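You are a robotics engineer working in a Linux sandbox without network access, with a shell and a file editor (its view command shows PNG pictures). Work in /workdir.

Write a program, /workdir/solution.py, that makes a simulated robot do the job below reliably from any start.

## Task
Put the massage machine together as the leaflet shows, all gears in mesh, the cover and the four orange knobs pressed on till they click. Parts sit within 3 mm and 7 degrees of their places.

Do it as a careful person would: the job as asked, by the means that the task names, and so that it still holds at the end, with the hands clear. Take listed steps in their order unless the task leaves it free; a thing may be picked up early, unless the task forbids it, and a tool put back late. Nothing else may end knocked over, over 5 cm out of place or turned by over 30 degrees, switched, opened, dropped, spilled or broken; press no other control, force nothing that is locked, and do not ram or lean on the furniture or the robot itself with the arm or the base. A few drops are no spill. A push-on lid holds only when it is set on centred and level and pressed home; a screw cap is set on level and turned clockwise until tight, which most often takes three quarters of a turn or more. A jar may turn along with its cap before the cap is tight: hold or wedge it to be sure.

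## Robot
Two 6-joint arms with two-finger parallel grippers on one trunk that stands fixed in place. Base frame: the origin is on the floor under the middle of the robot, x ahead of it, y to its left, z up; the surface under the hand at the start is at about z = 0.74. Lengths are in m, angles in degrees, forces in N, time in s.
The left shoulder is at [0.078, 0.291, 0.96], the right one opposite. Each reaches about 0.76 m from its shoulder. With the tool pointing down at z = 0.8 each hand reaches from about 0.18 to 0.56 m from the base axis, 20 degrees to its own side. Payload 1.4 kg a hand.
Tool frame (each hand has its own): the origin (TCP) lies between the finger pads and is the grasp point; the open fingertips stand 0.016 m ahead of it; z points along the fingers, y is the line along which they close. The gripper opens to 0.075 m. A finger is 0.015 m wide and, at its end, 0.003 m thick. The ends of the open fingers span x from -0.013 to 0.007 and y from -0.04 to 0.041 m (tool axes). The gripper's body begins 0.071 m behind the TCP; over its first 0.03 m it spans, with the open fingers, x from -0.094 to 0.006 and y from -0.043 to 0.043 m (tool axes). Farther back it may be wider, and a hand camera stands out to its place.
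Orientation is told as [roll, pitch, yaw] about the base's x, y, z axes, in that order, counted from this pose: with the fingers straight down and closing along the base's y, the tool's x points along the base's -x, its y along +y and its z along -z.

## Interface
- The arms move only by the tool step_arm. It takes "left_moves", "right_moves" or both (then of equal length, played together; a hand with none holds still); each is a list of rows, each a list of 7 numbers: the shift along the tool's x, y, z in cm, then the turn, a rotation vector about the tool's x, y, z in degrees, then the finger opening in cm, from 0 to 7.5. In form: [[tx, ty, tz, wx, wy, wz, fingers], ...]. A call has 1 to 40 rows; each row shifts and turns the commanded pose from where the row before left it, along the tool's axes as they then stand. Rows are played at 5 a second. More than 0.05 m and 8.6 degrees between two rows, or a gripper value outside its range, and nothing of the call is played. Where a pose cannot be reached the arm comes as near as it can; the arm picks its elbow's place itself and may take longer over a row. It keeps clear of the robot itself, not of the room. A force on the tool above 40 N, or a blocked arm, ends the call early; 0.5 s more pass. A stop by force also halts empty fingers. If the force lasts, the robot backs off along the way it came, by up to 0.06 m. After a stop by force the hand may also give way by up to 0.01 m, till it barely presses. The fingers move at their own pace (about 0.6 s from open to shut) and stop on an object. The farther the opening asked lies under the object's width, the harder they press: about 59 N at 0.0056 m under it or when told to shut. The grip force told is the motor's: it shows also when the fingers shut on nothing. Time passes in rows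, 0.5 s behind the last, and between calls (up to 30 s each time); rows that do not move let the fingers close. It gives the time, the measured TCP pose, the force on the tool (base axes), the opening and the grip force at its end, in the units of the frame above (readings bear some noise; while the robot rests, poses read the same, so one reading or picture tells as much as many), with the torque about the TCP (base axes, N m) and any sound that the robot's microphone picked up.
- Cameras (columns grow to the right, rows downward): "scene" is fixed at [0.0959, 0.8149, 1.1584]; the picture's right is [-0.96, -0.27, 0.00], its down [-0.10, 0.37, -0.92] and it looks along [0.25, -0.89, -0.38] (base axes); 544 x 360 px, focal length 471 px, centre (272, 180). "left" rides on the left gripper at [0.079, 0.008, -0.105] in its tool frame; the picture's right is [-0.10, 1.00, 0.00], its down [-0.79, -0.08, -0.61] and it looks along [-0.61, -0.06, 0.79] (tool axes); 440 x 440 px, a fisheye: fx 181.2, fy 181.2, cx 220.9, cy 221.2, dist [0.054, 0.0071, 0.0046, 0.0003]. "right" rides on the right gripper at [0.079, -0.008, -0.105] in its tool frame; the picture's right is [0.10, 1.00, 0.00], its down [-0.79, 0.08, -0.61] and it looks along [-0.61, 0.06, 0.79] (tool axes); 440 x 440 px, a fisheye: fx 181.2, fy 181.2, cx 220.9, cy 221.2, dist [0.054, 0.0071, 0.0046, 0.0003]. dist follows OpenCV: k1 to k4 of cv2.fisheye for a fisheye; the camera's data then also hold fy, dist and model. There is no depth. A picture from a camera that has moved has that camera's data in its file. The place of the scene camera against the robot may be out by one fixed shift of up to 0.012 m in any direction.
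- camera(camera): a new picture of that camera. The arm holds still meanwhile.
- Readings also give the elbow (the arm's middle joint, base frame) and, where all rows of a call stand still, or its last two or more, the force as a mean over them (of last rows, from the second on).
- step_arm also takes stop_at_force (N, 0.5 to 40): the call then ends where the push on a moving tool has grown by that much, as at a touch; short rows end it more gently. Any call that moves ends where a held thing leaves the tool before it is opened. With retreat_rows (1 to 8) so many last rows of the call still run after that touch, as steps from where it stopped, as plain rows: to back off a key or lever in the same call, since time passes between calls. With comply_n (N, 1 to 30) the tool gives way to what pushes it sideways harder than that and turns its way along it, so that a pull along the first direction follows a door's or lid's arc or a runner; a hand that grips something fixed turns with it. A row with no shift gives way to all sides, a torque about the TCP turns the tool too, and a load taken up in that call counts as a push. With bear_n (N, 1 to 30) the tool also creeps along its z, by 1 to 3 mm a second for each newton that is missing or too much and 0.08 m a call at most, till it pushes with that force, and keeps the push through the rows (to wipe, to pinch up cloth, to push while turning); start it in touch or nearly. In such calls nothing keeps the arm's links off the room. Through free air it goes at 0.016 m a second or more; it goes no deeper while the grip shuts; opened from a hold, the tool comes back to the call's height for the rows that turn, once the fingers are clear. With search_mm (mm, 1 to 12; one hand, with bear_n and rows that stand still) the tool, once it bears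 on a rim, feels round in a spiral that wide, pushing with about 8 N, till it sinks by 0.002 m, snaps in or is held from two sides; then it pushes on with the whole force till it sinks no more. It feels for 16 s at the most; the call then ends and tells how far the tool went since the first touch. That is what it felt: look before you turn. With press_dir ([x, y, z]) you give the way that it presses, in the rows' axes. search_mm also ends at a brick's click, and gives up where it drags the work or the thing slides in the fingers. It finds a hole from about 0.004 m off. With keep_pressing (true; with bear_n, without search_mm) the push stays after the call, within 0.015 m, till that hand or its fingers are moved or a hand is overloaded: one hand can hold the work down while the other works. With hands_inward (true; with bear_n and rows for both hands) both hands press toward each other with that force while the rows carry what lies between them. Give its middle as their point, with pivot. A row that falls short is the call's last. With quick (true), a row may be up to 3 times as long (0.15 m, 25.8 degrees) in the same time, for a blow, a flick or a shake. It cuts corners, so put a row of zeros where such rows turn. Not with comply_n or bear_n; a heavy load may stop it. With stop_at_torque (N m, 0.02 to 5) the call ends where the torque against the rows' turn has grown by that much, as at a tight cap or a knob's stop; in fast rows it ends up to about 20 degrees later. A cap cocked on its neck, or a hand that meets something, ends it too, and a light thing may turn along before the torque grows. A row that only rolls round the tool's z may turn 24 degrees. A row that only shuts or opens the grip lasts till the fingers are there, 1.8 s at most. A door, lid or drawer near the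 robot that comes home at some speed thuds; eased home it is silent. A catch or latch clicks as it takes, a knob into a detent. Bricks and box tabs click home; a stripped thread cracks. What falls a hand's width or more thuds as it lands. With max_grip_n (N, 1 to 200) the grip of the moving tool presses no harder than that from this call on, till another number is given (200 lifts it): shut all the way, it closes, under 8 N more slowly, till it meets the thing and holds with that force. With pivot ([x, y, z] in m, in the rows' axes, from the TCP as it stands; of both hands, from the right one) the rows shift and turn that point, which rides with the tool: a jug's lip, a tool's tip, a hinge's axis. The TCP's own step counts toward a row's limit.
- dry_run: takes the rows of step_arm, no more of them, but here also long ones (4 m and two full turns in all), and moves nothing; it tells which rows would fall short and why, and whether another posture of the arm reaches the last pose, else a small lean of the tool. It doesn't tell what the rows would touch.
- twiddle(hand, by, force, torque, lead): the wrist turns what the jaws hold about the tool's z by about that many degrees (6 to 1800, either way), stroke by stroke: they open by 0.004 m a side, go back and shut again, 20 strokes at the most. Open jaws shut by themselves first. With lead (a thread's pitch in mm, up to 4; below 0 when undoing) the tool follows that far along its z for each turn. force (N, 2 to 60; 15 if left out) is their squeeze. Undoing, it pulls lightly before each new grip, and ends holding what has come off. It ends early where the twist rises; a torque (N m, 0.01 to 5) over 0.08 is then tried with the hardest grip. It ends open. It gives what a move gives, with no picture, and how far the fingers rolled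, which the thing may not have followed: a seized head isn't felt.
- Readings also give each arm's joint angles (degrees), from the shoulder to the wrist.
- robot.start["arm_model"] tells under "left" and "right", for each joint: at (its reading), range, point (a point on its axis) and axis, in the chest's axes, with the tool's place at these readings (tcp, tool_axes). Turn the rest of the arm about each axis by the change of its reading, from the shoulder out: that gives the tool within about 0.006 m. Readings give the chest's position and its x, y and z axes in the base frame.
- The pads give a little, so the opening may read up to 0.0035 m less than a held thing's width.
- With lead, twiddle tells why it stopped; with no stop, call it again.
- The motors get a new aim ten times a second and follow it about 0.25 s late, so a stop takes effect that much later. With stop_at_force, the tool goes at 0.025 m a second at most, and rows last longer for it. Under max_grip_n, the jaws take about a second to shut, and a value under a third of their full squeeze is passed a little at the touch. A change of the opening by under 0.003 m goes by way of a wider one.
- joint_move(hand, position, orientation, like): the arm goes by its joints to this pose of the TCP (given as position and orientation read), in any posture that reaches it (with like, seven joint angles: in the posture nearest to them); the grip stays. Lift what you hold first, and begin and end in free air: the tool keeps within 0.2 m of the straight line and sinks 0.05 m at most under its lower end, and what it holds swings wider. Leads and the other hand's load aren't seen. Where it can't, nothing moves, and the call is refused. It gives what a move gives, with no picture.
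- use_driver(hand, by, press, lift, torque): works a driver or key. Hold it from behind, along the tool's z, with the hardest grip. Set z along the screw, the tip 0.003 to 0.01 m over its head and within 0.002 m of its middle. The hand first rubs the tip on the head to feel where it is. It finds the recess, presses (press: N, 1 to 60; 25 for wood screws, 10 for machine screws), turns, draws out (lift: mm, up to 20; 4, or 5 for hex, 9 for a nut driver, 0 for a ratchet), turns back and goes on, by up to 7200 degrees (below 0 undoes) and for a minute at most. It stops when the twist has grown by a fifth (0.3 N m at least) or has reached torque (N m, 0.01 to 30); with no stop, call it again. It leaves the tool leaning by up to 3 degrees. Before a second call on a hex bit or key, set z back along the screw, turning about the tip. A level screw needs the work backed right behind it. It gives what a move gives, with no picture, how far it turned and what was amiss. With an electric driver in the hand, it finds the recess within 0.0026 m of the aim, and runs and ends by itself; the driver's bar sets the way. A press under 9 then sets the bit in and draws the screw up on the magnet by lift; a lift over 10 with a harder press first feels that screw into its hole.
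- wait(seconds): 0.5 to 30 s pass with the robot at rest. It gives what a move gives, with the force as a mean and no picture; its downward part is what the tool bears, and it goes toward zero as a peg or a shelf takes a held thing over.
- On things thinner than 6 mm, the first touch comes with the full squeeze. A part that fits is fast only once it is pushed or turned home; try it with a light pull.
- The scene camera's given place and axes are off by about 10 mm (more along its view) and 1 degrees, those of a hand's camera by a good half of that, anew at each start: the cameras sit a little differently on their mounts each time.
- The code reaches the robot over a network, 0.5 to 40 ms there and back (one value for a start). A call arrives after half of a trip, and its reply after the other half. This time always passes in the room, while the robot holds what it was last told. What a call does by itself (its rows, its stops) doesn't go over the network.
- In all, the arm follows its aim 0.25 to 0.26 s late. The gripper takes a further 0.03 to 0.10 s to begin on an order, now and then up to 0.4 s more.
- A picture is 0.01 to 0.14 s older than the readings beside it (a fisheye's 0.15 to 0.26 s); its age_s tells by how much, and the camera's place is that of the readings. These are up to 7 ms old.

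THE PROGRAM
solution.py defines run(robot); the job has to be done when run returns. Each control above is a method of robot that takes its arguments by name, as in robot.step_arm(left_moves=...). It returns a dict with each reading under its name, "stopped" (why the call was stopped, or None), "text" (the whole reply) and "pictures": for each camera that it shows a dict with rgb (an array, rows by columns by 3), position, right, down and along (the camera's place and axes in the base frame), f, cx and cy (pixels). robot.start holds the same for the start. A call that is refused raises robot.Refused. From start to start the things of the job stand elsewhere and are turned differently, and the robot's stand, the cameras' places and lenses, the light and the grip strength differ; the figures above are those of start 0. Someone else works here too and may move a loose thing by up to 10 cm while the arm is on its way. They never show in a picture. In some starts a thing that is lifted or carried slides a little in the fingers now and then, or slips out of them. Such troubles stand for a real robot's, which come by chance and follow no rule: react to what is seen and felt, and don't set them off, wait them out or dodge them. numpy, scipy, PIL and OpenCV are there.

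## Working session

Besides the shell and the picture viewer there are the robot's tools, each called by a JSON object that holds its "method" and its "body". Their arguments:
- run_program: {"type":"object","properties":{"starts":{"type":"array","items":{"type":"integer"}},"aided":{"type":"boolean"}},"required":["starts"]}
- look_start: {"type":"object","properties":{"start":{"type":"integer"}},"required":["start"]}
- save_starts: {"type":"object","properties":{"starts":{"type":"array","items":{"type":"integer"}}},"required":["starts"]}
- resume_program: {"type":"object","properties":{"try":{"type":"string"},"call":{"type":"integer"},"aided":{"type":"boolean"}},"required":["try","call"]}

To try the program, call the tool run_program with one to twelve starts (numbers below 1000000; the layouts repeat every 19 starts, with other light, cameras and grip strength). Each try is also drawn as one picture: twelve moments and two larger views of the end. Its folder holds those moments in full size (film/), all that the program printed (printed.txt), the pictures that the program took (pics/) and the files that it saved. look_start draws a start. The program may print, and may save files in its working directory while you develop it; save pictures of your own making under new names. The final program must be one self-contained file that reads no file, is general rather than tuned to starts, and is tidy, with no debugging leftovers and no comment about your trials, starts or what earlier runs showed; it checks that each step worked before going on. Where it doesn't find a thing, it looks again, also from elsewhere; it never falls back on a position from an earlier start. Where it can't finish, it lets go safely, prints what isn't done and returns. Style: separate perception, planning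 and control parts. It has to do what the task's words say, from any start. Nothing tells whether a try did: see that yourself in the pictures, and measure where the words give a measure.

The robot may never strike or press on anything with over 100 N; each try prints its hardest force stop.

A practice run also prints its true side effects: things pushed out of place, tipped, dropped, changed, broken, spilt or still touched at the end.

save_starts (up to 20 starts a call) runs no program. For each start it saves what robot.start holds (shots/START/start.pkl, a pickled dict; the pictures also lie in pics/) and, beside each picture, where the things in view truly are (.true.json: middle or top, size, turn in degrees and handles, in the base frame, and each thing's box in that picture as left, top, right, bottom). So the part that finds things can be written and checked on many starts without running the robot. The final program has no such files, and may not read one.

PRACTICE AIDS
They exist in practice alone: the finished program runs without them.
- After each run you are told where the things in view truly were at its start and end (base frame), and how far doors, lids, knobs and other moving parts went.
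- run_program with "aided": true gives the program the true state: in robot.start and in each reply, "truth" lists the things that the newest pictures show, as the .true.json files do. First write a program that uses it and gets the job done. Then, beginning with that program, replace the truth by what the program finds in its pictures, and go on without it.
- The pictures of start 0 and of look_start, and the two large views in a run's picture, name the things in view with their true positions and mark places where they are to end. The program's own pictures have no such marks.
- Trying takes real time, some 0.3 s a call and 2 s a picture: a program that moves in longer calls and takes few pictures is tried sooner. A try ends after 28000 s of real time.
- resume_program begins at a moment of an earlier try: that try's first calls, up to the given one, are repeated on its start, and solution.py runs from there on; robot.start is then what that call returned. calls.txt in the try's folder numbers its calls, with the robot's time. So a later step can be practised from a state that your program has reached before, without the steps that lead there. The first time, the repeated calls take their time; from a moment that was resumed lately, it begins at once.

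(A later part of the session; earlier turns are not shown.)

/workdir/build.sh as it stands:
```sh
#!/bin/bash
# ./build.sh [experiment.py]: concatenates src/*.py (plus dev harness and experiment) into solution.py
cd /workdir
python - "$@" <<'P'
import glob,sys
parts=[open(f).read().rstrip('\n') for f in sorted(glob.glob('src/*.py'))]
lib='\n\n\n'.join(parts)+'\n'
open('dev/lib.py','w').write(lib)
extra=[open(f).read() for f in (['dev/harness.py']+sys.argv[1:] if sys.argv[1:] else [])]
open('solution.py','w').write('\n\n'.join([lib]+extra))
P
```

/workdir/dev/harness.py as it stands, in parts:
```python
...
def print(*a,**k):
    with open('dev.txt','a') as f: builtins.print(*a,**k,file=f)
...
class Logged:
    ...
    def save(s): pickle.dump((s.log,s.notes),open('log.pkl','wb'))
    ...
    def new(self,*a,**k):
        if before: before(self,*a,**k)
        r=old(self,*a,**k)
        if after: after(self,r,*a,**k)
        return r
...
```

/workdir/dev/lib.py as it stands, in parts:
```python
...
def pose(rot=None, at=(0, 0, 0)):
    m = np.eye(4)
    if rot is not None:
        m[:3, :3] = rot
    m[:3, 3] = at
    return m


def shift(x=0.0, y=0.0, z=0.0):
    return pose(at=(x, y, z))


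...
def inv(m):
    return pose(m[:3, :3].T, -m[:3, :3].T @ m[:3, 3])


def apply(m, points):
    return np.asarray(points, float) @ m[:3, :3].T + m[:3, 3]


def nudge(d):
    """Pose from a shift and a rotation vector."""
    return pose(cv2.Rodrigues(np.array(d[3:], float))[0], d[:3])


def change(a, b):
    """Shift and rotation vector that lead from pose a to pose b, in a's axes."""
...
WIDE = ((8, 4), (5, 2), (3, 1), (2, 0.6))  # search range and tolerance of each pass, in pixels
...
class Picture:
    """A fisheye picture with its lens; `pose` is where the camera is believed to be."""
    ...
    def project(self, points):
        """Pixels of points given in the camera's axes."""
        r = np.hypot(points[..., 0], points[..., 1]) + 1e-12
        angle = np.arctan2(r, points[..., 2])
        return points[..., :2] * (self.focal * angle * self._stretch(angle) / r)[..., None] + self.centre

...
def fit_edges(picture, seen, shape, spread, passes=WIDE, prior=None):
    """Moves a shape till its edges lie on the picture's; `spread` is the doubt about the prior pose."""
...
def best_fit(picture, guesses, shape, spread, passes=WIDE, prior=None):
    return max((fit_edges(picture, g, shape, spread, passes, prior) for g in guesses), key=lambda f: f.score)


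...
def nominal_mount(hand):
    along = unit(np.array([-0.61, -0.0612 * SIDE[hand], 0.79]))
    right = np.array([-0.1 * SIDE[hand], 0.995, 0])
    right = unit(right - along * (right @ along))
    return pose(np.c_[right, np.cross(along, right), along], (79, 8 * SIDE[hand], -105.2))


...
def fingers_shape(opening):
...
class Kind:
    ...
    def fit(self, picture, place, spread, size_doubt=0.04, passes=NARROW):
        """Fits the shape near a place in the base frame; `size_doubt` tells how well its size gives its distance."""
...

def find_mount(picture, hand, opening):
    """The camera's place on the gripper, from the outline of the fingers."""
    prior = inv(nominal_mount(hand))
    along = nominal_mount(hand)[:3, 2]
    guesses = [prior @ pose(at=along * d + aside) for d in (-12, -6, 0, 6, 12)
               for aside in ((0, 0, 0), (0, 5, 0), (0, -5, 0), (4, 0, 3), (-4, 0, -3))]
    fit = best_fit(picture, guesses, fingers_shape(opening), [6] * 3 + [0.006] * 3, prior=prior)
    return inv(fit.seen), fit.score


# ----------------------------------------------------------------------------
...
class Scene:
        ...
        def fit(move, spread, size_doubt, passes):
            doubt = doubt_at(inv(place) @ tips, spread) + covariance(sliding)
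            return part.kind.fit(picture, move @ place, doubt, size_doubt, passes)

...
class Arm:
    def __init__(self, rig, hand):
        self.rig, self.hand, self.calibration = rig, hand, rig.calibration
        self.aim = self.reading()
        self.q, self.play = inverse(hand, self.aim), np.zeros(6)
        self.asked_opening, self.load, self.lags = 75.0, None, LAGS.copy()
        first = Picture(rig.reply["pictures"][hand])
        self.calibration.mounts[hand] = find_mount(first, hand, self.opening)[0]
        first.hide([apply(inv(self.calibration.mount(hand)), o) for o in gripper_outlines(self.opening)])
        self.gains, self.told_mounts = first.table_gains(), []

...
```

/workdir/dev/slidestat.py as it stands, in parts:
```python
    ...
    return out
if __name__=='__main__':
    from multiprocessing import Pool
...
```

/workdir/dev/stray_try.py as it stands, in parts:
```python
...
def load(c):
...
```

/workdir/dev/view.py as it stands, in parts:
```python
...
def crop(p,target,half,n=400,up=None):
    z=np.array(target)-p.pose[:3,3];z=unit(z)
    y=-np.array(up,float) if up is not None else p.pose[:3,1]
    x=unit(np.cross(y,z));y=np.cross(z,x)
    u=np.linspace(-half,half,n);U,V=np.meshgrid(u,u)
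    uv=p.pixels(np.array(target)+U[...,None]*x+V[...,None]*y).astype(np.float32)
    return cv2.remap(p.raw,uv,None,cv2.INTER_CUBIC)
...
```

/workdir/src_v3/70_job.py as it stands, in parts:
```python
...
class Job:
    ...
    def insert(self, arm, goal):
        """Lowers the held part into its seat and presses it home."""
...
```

```bash
cd /workdir && cat src/20_edges.py | sed -n 1,216p; cat dev/shw.py | head -40; ls runs/053_start221; ls shots | head -50 | tr '\n' ' '
```

```text
# ----------------------------------------------------------------------------
# Perception: pictures, and fitting the edges of a shape to them
# ----------------------------------------------------------------------------
STEP, RIDGE, VALLEY, LIGHT, DARK, COOL, WARM, RED, GREY, NONE = range(10)  # how an edge looks, going inward
WIDE = ((8, 4), (5, 2), (3, 1), (2, 0.6))  # search range and tolerance of each pass, in pixels
NARROW = WIDE[1:]
WIDEST = ((12, 6),) + WIDE


class Picture:
    """A fisheye picture with its lens; `pose` is where the camera is believed to be."""

    def __init__(self, data, gains=(1, 1, 1)):
        u, _, v = np.linalg.svd(np.c_[data["right"], data["down"], data["along"]])
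        self.told = pose(u @ v, np.array(data["position"]) * 1000)
        self.pose = self.told
        self.focal, self.dist = data["f"], np.array(data["dist"])
        self.centre = np.array([data["cx"], data["cy"]])
        self.rgb = cv2.GaussianBlur(np.asarray(data["rgb"], np.float32), (0, 0), 0.5) * np.float32(gains)
        rows, cols = np.indices(self.rgb.shape[:2])
        self.size = len(rows)
        self.inside = np.hypot(cols - (self.size - 1) / 2, rows - (self.size - 1) / 2) < self.size / 2 - 5
        self.usable = self.inside.copy()

    def _stretch(self, angle):
        return np.polyval(np.r_[self.dist[::-1], 1], angle ** 2)

    def project(self, points):
        """Pixels of points given in the camera's axes."""
        r = np.hypot(points[..., 0], points[..., 1]) + 1e-12
        angle = np.arctan2(r, points[..., 2])
        return points[..., :2] * (self.focal * angle * self._stretch(angle) / r)[..., None] + self.centre

    def pixels(self, points):
        return self.project(apply(inv(self.pose), points))

    def rays(self, pixels):
        m = (np.asarray(pixels, float) - self.centre) / self.focal
        d = np.linalg.norm(m, axis=-1, keepdims=True) + 1e-12
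        angle = d
        for _ in range(10):
            angle = d / self._stretch(angle)
        return np.concatenate([m * np.sin(angle) / d, np.cos(angle)], -1) @ self.pose[:3, :3].T

    def on_level(self, pixels, z):
        """Where the rays of these pixels meet a height."""
        rays = self.rays(pixels)
        return self.pose[:3, 3] + rays * (z - self.pose[2, 3]) / rays[..., 2:]

    def sample(self, pixels):
        p = np.asarray(pixels, np.float32)
        grid = p.reshape(-1, p.shape[-2], 2)
        out = cv2.remap(self.rgb, grid, None, cv2.INTER_CUBIC, borderMode=cv2.BORDER_REPLICATE)
        return out.reshape(p.shape[:-1] + (3,))

    def shows(self, pixels):
        p = np.clip(np.rint(pixels), 0, self.size - 1).astype(int)
        return self.usable[p[..., 1], p[..., 0]]

    def steepness(self, points):
        """1 for points straight under the camera, 0 for those level with it."""
        return unit(self.pose[:3, 3] - points)[..., 2]

    def hide(self, outlines, grow=2):
        """Rules out what lies behind these polygons, given in the camera's axes."""
        mask = np.zeros(self.usable.shape, np.uint8)
        for corners in outlines:
            dense = np.linspace(corners, np.roll(corners, -1, 0), 5, endpoint=False, axis=1).reshape(-1, 3)
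            cv2.fillPoly(mask, [np.rint(self.project(dense) * 16).astype(np.int32)], 1, shift=4)
        disc = cv2.getStructuringElement(cv2.MORPH_ELLIPSE, (2 * grow + 1,) * 2)
        self.usable = self.usable & (cv2.dilate(mask, disc) == 0)

    def without(self, clouds):
        """The same picture with the convex hulls of these clouds of points in the base frame ruled out."""
        outlines = []
        for cloud in clouds:
            cloud = apply(inv(self.pose), cloud)
            outlines.append(cloud[cv2.convexHull(self.project(cloud).astype(np.float32), returnPoints=False)[:, 0]])
        other = copy.copy(self)
        other.hide(outlines)
        return other

    def without_platform(self, front):
        """The same picture with all ruled out that the robot's platform may hide."""
        pixels = np.stack(np.meshgrid(*[np.arange(2, self.size, 5)] * 2), -1)
        clear = np.all([apply(inv(front), self.on_level(pixels, z))[..., 0] > 2 for z in PLATFORM], 0)
        other = copy.copy(self)
        other.usable = self.usable & (cv2.resize(clear.astype(np.uint8), self.usable.shape) > 0)
        return other

    def table_gains(self):
        """Gains of the three colours that make the table grey."""
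        points = np.stack(np.meshgrid(np.arange(250, 600, 10), np.arange(-250, 400, 10), TABLE), -1)[:, :, 0]
        pixels = self.pixels(points)
        colour = np.median(self.sample(pixels)[self.shows(pixels)], 0) + 1
        return colour.mean() / colour


def edge_candidates(picture, pixels, normals, kinds, reach, count):
    """Offsets and weights of the strongest matching edges across each point."""
    offsets = np.arange(-reach - 2.5, reach + 2.51, 0.5)
    across = pixels[:, None] + offsets[None, :, None] * normals[:, None]
    along = (normals[:, ::-1] * (1, -1))[:, None]
    colour = sum(picture.sample(across + t * along) for t in (-1.2, 0, 1.2)) / 3
    grey = colour.mean(-1)
    d = colour[:, 6:-4] - colour[:, 4:-6]
    ridge = 0.6 * (grey[:, 5:-5] - (grey[:, 1:-9] + grey[:, 9:-1]) / 2)
    step, light, cool = np.sqrt((d ** 2).mean(-1)), d.mean(-1), 2.5 * (d[..., 2] - d[..., 0])
    looks = [step, ridge, -ridge, light, -light, cool, -cool, 0.8 * (d[..., 0] - d[..., 1]),
             np.maximum(cool, 0.7 * step)]
    row = np.arange(len(kinds))
    strength = np.stack(looks)[kinds, row]
    middle = strength[:, 1:-1]
    peaks = np.zeros_like(strength)
    peaks[:, 1:-1] = np.where((middle > strength[:, :-2]) & (middle >= strength[:, 2:]), middle, 0)
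    peaks *= picture.shows(across[:, 5:-5]) / (grey[:, 5:-5] + 25)
    best = np.argsort(-peaks, 1)[:, :count]
    weights = np.clip((peaks[row[:, None], best] - 0.012) / 0.06, 0, 1)
    best = np.clip(best, 1, strength.shape[1] - 2)
    a, b, c = (strength[row[:, None], best + k] for k in (-1, 0, 1))
    return offsets[5 + best] + 0.5 * np.clip(0.5 * (a - c) / np.minimum(a - 2 * b + c, -1e-6), -0.5, 0.5), weights


class Fit:
    """A shape's pose in a camera's axes, the share of its edges found, and what they tell about the pose."""

    def __init__(self, seen):
        self.seen, self.score, self.count = seen, 0.0, 0
        self.info, self.pull = np.zeros((6, 6)), np.zeros(6)
        self.tangents, self.kinds, self.found = np.zeros((0, 3)), np.zeros(0, int), np.zeros(0)

    def share(self, *kinds, least=30):
        """The score of some kinds of edge alone; it is low where few of them are in view."""
        found = self.found[np.isin(self.kinds, kinds)] if kinds else self.found
        return found.sum() / max(len(found), least)

    def both_ways(self, least):
        """The lower of the scores of the edges that run along the shape's x and along its y."""
        along = self.tangents[:, :2] ** 2
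        return (self.found @ along / np.maximum(along.sum(0), least)).min()


def fit_edges(picture, seen, shape, spread, passes=WIDE, prior=None):
    """Moves a shape till its edges lie on the picture's; `spread` is the doubt about the prior pose."""
    prior = seen if prior is None else prior
    stiffness = np.linalg.inv(covariance(spread))
    fit = Fit(seen)
    for reach, tolerance in passes:
        points, tangents, kinds = shape(inv(fit.seen)[:3, 3])
        pixels = picture.project(apply(fit.seen, points))
        keep = picture.shows(pixels)
        if keep.sum() < 10:
            return Fit(seen)
        points, tangents, kinds, pixels = points[keep], tangents[keep], kinds[keep], pixels[keep]
        normals = unit(picture.project(apply(fit.seen, points + 0.1 * tangents)) - pixels)[:, ::-1] * (1, -1)
        offsets, weights = edge_candidates(picture, pixels, normals, kinds, reach, 3 if reach < 6 else 5)

        def across(moved):
            return ((picture.project(apply(fit.seen, moved)) - pixels) * normals).sum(-1)

        slope = (across(points + 0.01 * np.eye(3)[:, None]) / 0.01).T
        jacobian = np.c_[slope, np.cross(points, slope)]
        for _ in range(4):
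            errors = offsets - across(points)[:, None]
            likely = weights * np.exp(-0.5 * (errors / tolerance) ** 2)
            total = likely.sum(1) + 1e-9
            weighted = jacobian.T * (total / (total + 0.3)) / (2 * tolerance) ** 2
            fit.info, pull = weighted @ jacobian, weighted @ ((likely * errors).sum(1) / total)
            step = np.linalg.solve(fit.info + stiffness, pull - stiffness @ change(prior, fit.seen))
            fit.seen, fit.pull = fit.seen @ nudge(step), pull - fit.info @ step
        fit.tangents, fit.kinds, fit.found = tangents, kinds, likely.max(1)
        fit.score, fit.count = fit.found.mean(), len(points)
    return fit


def best_fit(picture, guesses, shape, spread, passes=WIDE, prior=None):
    return max((fit_edges(picture, g, shape, spread, passes, prior) for g in guesses), key=lambda f: f.score)


def line(a, b, count, kind):
    a, b = np.array(a, float), np.array(b, float)
    points = a + (np.arange(count)[:, None] + 0.5) / count * (b - a)
    return points, np.tile(unit(b - a), (count, 1)), np.full(count, kind)


def arc(centre, radius, z, count, kind, start=0, end=360):
    a = np.radians(start + (end - start) * (np.arange(count) + 0.5) / count)
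    points = np.c_[centre[0] + radius * np.cos(a), centre[1] + radius * np.sin(a), np.full(count, z)]
    return points, np.c_[-np.sin(a), np.cos(a), np.zeros(count)], np.full(count, kind)


def join(curves):
    return tuple(np.concatenate(part) for part in zip(*curves))


def only(curve, keep):
    return tuple(part[keep] for part in curve)


def rounded(a, b, radius, z, kind, gap=5.0):
    """Rectangle with half sides a and b and round corners."""
    curves = []
    for turn, (u, v) in enumerate(((a, b), (b, a), (a, b), (b, a))):
        side = [line((u, radius - v, z), (u, v - radius, z), max(2, int(2 * (v - radius) / gap)), kind)]
        if radius:
            side.append(arc((u - radius, v - radius), radius, z, 5, kind, 0, 90))
        points, tangents, kinds = join(side)
        r = rot_z(turn * np.pi / 2).T
        curves.append((points @ r, tangents @ r, kinds))
    return join(curves)


def facing(curve, eye):
    """How far the upright wall under each point of an outline is turned to the eye."""
    view = unit(eye - curve[0])
    return curve[1][:, 1] * view[:, 0] - curve[1][:, 0] * view[:, 1]
from view import *
from held import picn,KN
def show(run,s,calls,kind,half=45,n_=330):
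    L,N=loadrun(run,s);ims=[]
    for c in calls:
        n=[n for n in N if n['call']==c][0]
        p=picn(L,n)
        cands=[pl for k,pl in n['loose'] if k==kind.name]
        pl=min(cands,key=lambda pl:np.linalg.norm(pl[:3,3]-n['tool'][:3,3]))
        f=kind.fit(p,pl,ON_TABLE)
        cur=[]
        for P in (f.place,):
            seen=inv(p.pose)@P; X=apply(seen,kind.solid(inv(seen)[:3,3])[0]);cur.append(X[p.shows(p.project(X))])
        ims.append(zoom(p,p.pixels(pl[:3,3]+(0,0,10)),half,n_,cur,label=f'{s} #{c} n{f.count} {f.score:.2f}'))
    return ims
calls.txt
dev.txt
film
film.png
log.pkl
pics
printed.txt
solution.py
0 1 10 11 12 13 14 15 16 17 18 2 3 4 5 6 7 8 9 
```

View /workdir/runs/052_start221/pics/000_right.png

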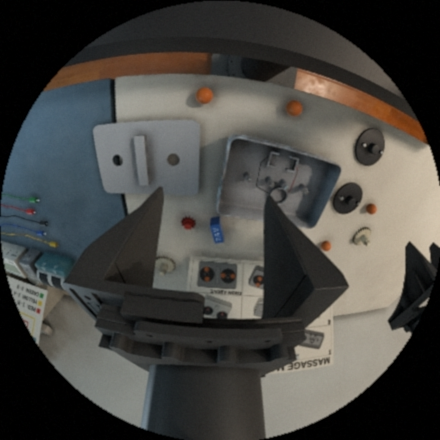

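```bash
cd /workdir && ./build.sh && cat > tmp/m1.py <<'P'
import sys,glob,json,pickle
sys.path.insert(0,'dev')
from lib import *
from PIL import Image, ImageDraw
U=np.array([1,1,1,57.3,57.3,57.3])
np.set_printoptions(precision=1,suppress=True,linewidth=200)
def pic(path):
    d=json.load(open(path[:-3]+'json'));d['rgb']=np.array(Image.open(path).convert('RGB'));return Picture(d)
if __name__=='__main__':
    ims=[]
    for hand in ('right','left'):
        p=pic(f'runs/052_start221/pics/000_{hand}.png')
        prior=inv(nominal_mount(hand));along=nominal_mount(hand)[:3,2]
        guesses=[prior@pose(at=along*d+aside) for d in (-12,-6,0,6,12) for aside in ((0,0,0),(0,5,0),(0,-5,0),(4,0,3),(-4,0,-3))]
        fits=[fit_edges(p,g,fingers_shape(74.9),[6]*3+[0.006]*3,WIDE,prior) for g in guesses]
        fits.sort(key=lambda f:-f.score)
        for f in fits[:25:3]: print(hand,'%.2f'%f.score,change(nominal_mount(hand),inv(f.seen))*U)
        im=Image.fromarray(p.rgb.clip(0,255).astype('uint8')).crop((50,150,380,380)).resize((330*3,230*3),Image.LANCZOS)
        d=ImageDraw.Draw(im)
        for u,v in p.project(apply(fits[0].seen,fingers_shape(74.9)(None)[0])):
            x,y=(u+.5-50)*3,(v+.5-150)*3;d.ellipse((x-1.5,y-1.5,x+1.5,y+1.5),fill='red')
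        ims.append(im)
    W=Image.new('RGB',(990,1380));W.paste(ims[0],(0,0));W.paste(ims[1],(0,690));W.save('tmp/m1.png')
P
python tmp/m1.py
```

```text
right 0.44 [-0.2  8.9 -3.4 -0.   0.  -0. ]
right 0.44 [-0.2  8.8 -3.4 -0.   0.  -0. ]
right 0.44 [-0.2  8.9 -3.4 -0.   0.  -0. ]
right 0.33 [ 5.1 -2.7 18.1  0.1  0.   0.1]
right 0.25 [-5.7  3.6 -2.8  0.1  0.   0.2]
right 0.22 [ 0.6 -0.7 -0.5  0.   0.   0.1]
right 0.22 [ 0.5 -1.6 -0.4 -0.   0.   0.1]
right 0.21 [ 0.6 -2.4  0.1 -0.   0.   0.1]
right 0.20 [ 0.8 -4.4  0.7  0.   0.   0.1]
left 0.88 [ 7.   1.4  0.6 -0.1 -0.2 -0.4]
left 0.87 [ 7.   1.4  0.6 -0.1 -0.2 -0.4]
left 0.87 [ 7.   1.4  0.6 -0.1 -0.2 -0.4]
left 0.87 [ 7.   1.4  0.6 -0.1 -0.2 -0.4]
left 0.48 [ 5.9  1.5 -3.5 -0.2 -0.1 -0.2]
left 0.47 [ 5.9  1.5 -3.2 -0.1 -0.1 -0.2]
left 0.40 [ 5.1 -1.3  5.   0.1  0.1 -0.1]
left 0.20 [-2.3 -6.3 -0.2 -0.   0.   0. ]
left 0.08 [-7.7 -1.1 -1.9  0.  -0.  -0. ]
```

View /workdir/tmp/m1.png

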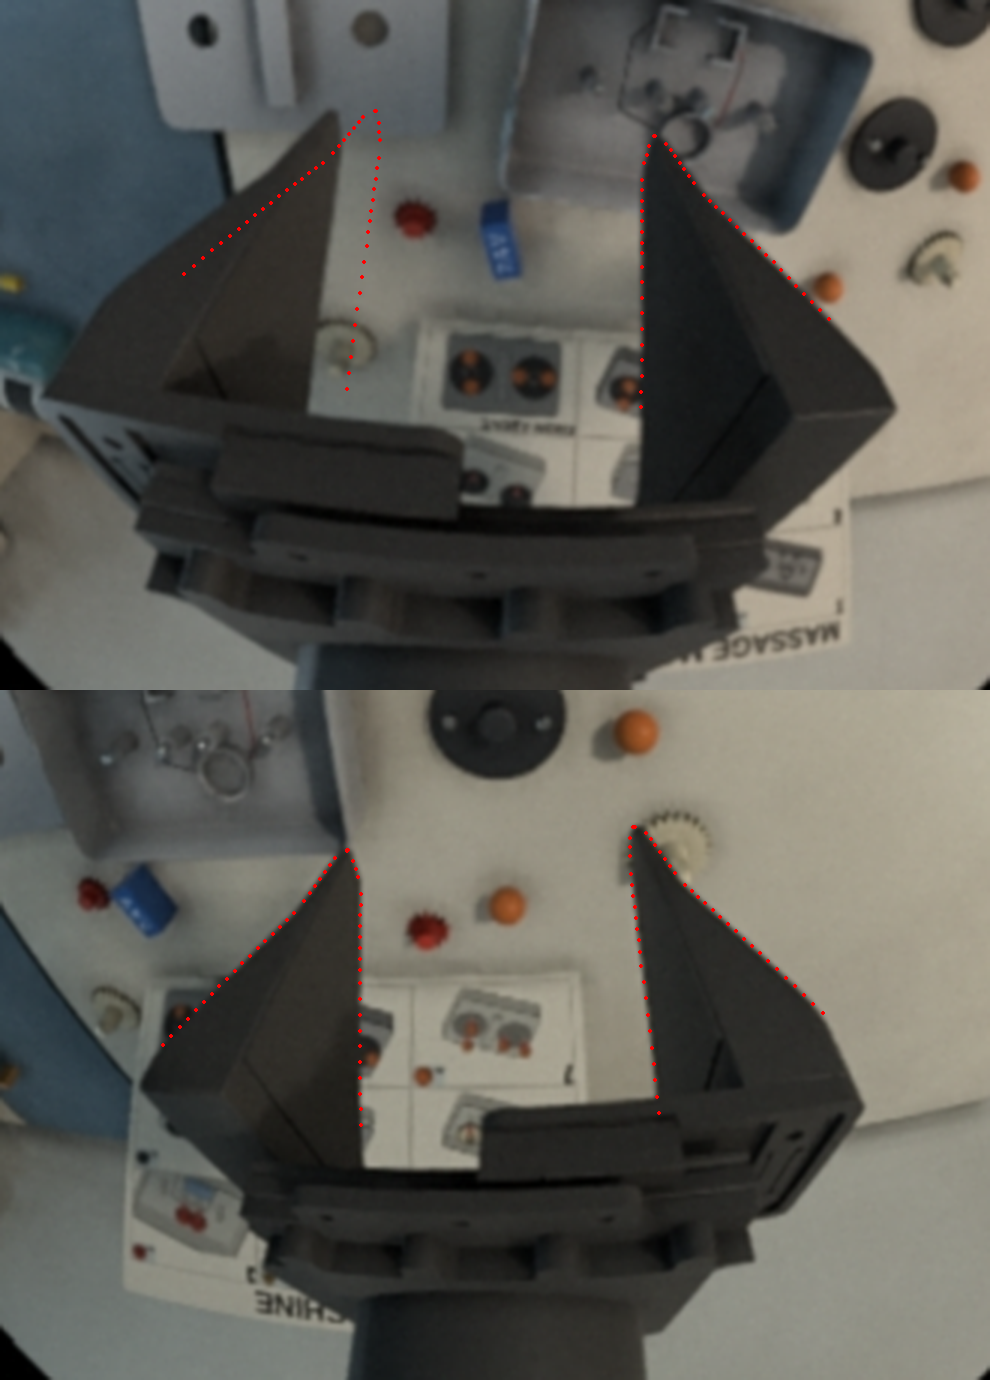

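```bash
cd /workdir && nproc && cat > tmp/m2.py <<'P'
import sys,re,time
sys.path.insert(0,'tmp')
from m1 import *
from multiprocessing import Pool
cv2.setNumThreads(1)
def wide(p,hand,opening=74.9):
    nominal=nominal_mount(hand)
    offs=[(x,y,z) for z in range(-32,33,8) for x in (-10,-5,0,5,10) for y in (-10,-5,0,5,10)]
    guesses=[inv(nominal@shift(*o)) for o in offs]
    fits=[fit_edges(p,g,fingers_shape(opening),[8]*3+[0.006]*3,WIDE,inv(nominal)) for g in guesses]
    f=max(fits,key=lambda f:f.score)
    hits=[o for o,g in zip(offs,fits) if np.linalg.norm(change(f.seen,g.seen)[:3])<1]
    return inv(f.seen),f.score,len(hits)
def one(a):
    s,path,hand=a
    p=pic(path);m,sc=find_mount(p,hand,74.9)
    w=wide(p,hand) if sc<0.8 else (m,sc,0)
    return s,hand,sc,change(nominal_mount(hand),m)*U,w[1],change(nominal_mount(hand),w[0])*U,w[2]
if __name__=='__main__':
    D={}
    for d in sorted(glob.glob('runs/*_start*')):
        s=int(re.search(r'start(\d+)',d).group(1))
        if s not in D and glob.glob(d+'/pics/000_right.png'): D[s]=d
    A=[(s,f'{d}/pics/000_{h}.png',h) for s,d in sorted(D.items()) for h in ('left','right') if glob.glob(f'{d}/pics/000_{h}.png')]
    with Pool(8) as P: R=P.map(one,A)
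    pickle.dump((A,R),open('tmp/m2.pkl','wb'))
    print(len(R),np.percentile([r[2] for r in R],[0,1,5,25,50,100]).round(2).tolist())
    for r in sorted(R,key=lambda r:r[2])[:12]: print(r[0],r[1],'%.2f'%r[2],r[3],'%.2f'%r[4],r[5],r[6])
    M=np.array([r[5] for r in R]);print(M.mean(0),M.std(0),np.abs(M).max(0))
P
export OMP_NUM_THREADS=1 OPENBLAS_NUM_THREADS=1; time python tmp/m2.py
```

```text
2
360 [0.43, 0.72, 0.8, 0.87, 0.9, 0.96]
200 right 0.43 [ 6.2  7.8  4.  -0.1 -0.  -0. ] 0.85 [ 8.   5.6 14.3 -0.2  0.1  0.3] 24
221 right 0.44 [-0.2  8.9 -3.4 -0.   0.  -0. ] 0.92 [ 4.4  5.9 15.9  0.   0.1  0.2] 26
211 right 0.54 [ 0.1 -2.3 22.7 -0.   0.2  0.6] 0.93 [-0.5 -3.8 26.7 -0.1 -0.   0. ] 16
3 right 0.71 [ 3.5  3.6 -4.8  0.1  0.   0.1] 0.71 [ 3.5  3.7 -4.9  0.1  0.   0.1] 22
33 left 0.73 [ 0.2  1.5 -1.8  0.1  0.  -0.2] 0.73 [ 0.2  1.5 -1.7  0.1  0.  -0.2] 55
225 left 0.74 [-0.4  2.5  4.8  0.3 -0.1 -0.2] 0.75 [-0.3  2.5  4.8  0.3 -0.1 -0.2] 36
125 left 0.74 [ 5.2 -1.1 -7.9  0.3  0.2  0. ] 0.75 [ 5.3 -1.  -8.1  0.3  0.2  0.1] 48
223 left 0.74 [ 1.6  2.2 -1.6 -0.1 -0.1 -0.1] 0.75 [ 1.5  2.2 -1.5 -0.1 -0.  -0.1] 65
149 left 0.76 [ 1.5  0.4 -1.9 -0.1 -0.  -0.1] 0.76 [ 1.5  0.4 -1.9 -0.1 -0.  -0.1] 55
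68 left 0.76 [ 0.2 -0.5  0.3 -0.   0.2  0.2] 0.76 [ 0.2 -0.5  0.3 -0.   0.2  0.2] 54
3 left 0.77 [ 4.9 -0.2  2.5  0.   0.  -0.1] 0.74 [ 5.  -0.1  2.5  0.   0.  -0.2] 27
205 right 0.77 [ 3.3  0.6  8.4 -0.   0.   0.1] 0.77 [ 3.3  0.6  8.5 -0.   0.   0.1] 39
[ 0.7 -0.6  1.4 -0.   0.   0. ] [3.6 3.5 6.7 0.1 0.1 0.2] [10.2  9.7 26.7  0.4  0.3  0.9]
real	0m35.474s
user	1m8.421s
sys	0m0.576s
```

```bash
cd /workdir && python - <<'P'
f='src/40_calibration.py';s=open(f).read()
i=s.index('def find_mount(')
s=s[:i]+'''def find_mount(picture, hand, opening):
    """The camera's place on the gripper, from the outline of the fingers. It is sought wider till both fingers fit."""
    nominal, fits = nominal_mount(hand), []
    for aside, along in (((-5, 0, 5), range(-16, 17, 8)), (range(-15, 16, 5), range(-36, 37, 8))):
        guesses = [inv(nominal @ shift(*offset)) for offset in itertools.product(aside, aside, along)]
        fits.append(best_fit(picture, guesses, fingers_shape(opening), [7] * 3 + [0.006] * 3, prior=inv(nominal)))
        if fits[-1].score > 0.7:
            break
    return inv(max(fits, key=lambda fit: fit.score).seen)
'''
open(f,'w').write(s)
f='src/60_control.py';s=open(f).read()
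assert 'find_mount(first, hand, self.opening)[0]' in s
open(f,'w').write(s.replace('find_mount(first, hand, self.opening)[0]','find_mount(first, hand, self.opening)'))
P
./build.sh; cat > tmp/m3.py <<'P'
import sys,re,time
sys.path.insert(0,'tmp')
from m1 import *
import lib
from multiprocessing import Pool
cv2.setNumThreads(1)
A,R=pickle.load(open('tmp/m2.pkl','rb'))
NM=lib.nominal_mount
def one(i):
    s,path,hand=A[i];p=pic(path);t=time.process_time()
    lib.nominal_mount=NM
    m=lib.find_mount(p,hand,74.9)
    return s,hand,np.linalg.norm((change(NM(hand),m)*U-R[i][5])[:3]),time.process_time()-t
def synth(i):
    s,path,hand=A[i];p=pic(path);rng=np.random.default_rng(i)
    true=NM(hand)@nudge(R[i][5]/U)
    off=rng.uniform(-1,1,3)*(13,13,32)
    lib.nominal_mount=lambda h:NM(h)@shift(*(R[i][5][:3]-off))
    m=lib.find_mount(p,hand,74.9)
    return s,hand,np.linalg.norm(change(true,m)[:3]),off
if __name__=='__main__':
    with Pool(2) as P:
        r=P.map(one,range(len(A)))
        print(np.percentile([x[2] for x in r],[50,90,99,100]).round(2).tolist(),'time',np.percentile([x[3] for x in r],[50,100]))
        print(sorted(r,key=lambda x:-x[2])[:5])
        r=P.map(synth,range(0,len(A),5))
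        print(len(r),np.percentile([x[2] for x in r],[50,90,99,100]).round(2).tolist());print(sorted(r,key=lambda x:-x[2])[:5])
P
export OMP_NUM_THREADS=1 OPENBLAS_NUM_THREADS=1; time python tmp/m3.py
```

```text
[0.03, 0.07, 0.12, 0.14] time [0.2 0.2]
[(6, 'right', np.float64(0.14327094169964752), 0.19048582299999994), (3, 'left', np.float64(0.14230896645404598), 0.1976922360000002), (20, 'left', np.float64(0.13104627634789853), 0.2048418390000002), (3, 'right', np.float64(0.1254145149513201), 0.19511408499999994), (124, 'left', np.float64(0.12119310048051812), 0.17934440900000048)]
72 [0.19, 0.45, 0.81, 0.91]
[(20, 'left', np.float64(0.9132354061876755), array([ 6. ,  5. , 28.3])), (196, 'right', np.float64(0.7689143522681149), array([ -9.3, -11.3,  29.5])), (161, 'right', np.float64(0.5739065382624411), array([ 2.7, -1.8, 31.9])), (55, 'right', np.float64(0.5479966771451691), array([  1.1,  10.7, -17.5])), (149, 'left', np.float64(0.500809055596046), array([  3.8,   4.3, -30.1]))]
real	1m11.118s
user	2m14.625s
sys	0m0.194s
```

```bash
cd /workdir && ./build.sh && awk 'length>120' solution.py | wc -l && cp solution.py solution_v11_clean.py && rm -rf src_v11 && cp -r src src_v11 && diff solution_v10_clean.py solution.py
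```

```text
0
1036,1042c1036,1043
<     """The camera's place on the gripper, from the outline of the fingers."""
<     prior = inv(nominal_mount(hand))
<     along = nominal_mount(hand)[:3, 2]
<     guesses = [prior @ pose(at=along * d + aside) for d in (-12, -6, 0, 6, 12)
<                for aside in ((0, 0, 0), (0, 5, 0), (0, -5, 0), (4, 0, 3), (-4, 0, -3))]
<     fit = best_fit(picture, guesses, fingers_shape(opening), [6] * 3 + [0.006] * 3, prior=prior)
<     return inv(fit.seen), fit.score
---
>     """The camera's place on the gripper, from the outline of the fingers. It is sought wider till both fingers fit."""
>     nominal, fits = nominal_mount(hand), []
>     for aside, along in (((-5, 0, 5), range(-16, 17, 8)), (range(-15, 16, 5), range(-36, 37, 8))):
>         guesses = [inv(nominal @ shift(*offset)) for offset in itertools.product(aside, aside, along)]
>         fits.append(best_fit(picture, guesses, fingers_shape(opening), [7] * 3 + [0.006] * 3, prior=inv(nominal)))
>         if fits[-1].score > 0.7:
>             break
>     return inv(max(fits, key=lambda fit: fit.score).seen)
1786c1787
<         self.calibration.mounts[hand] = find_mount(first, hand, self.opening)[0]
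---
>         self.calibration.mounts[hand] = find_mount(first, hand, self.opening)
```

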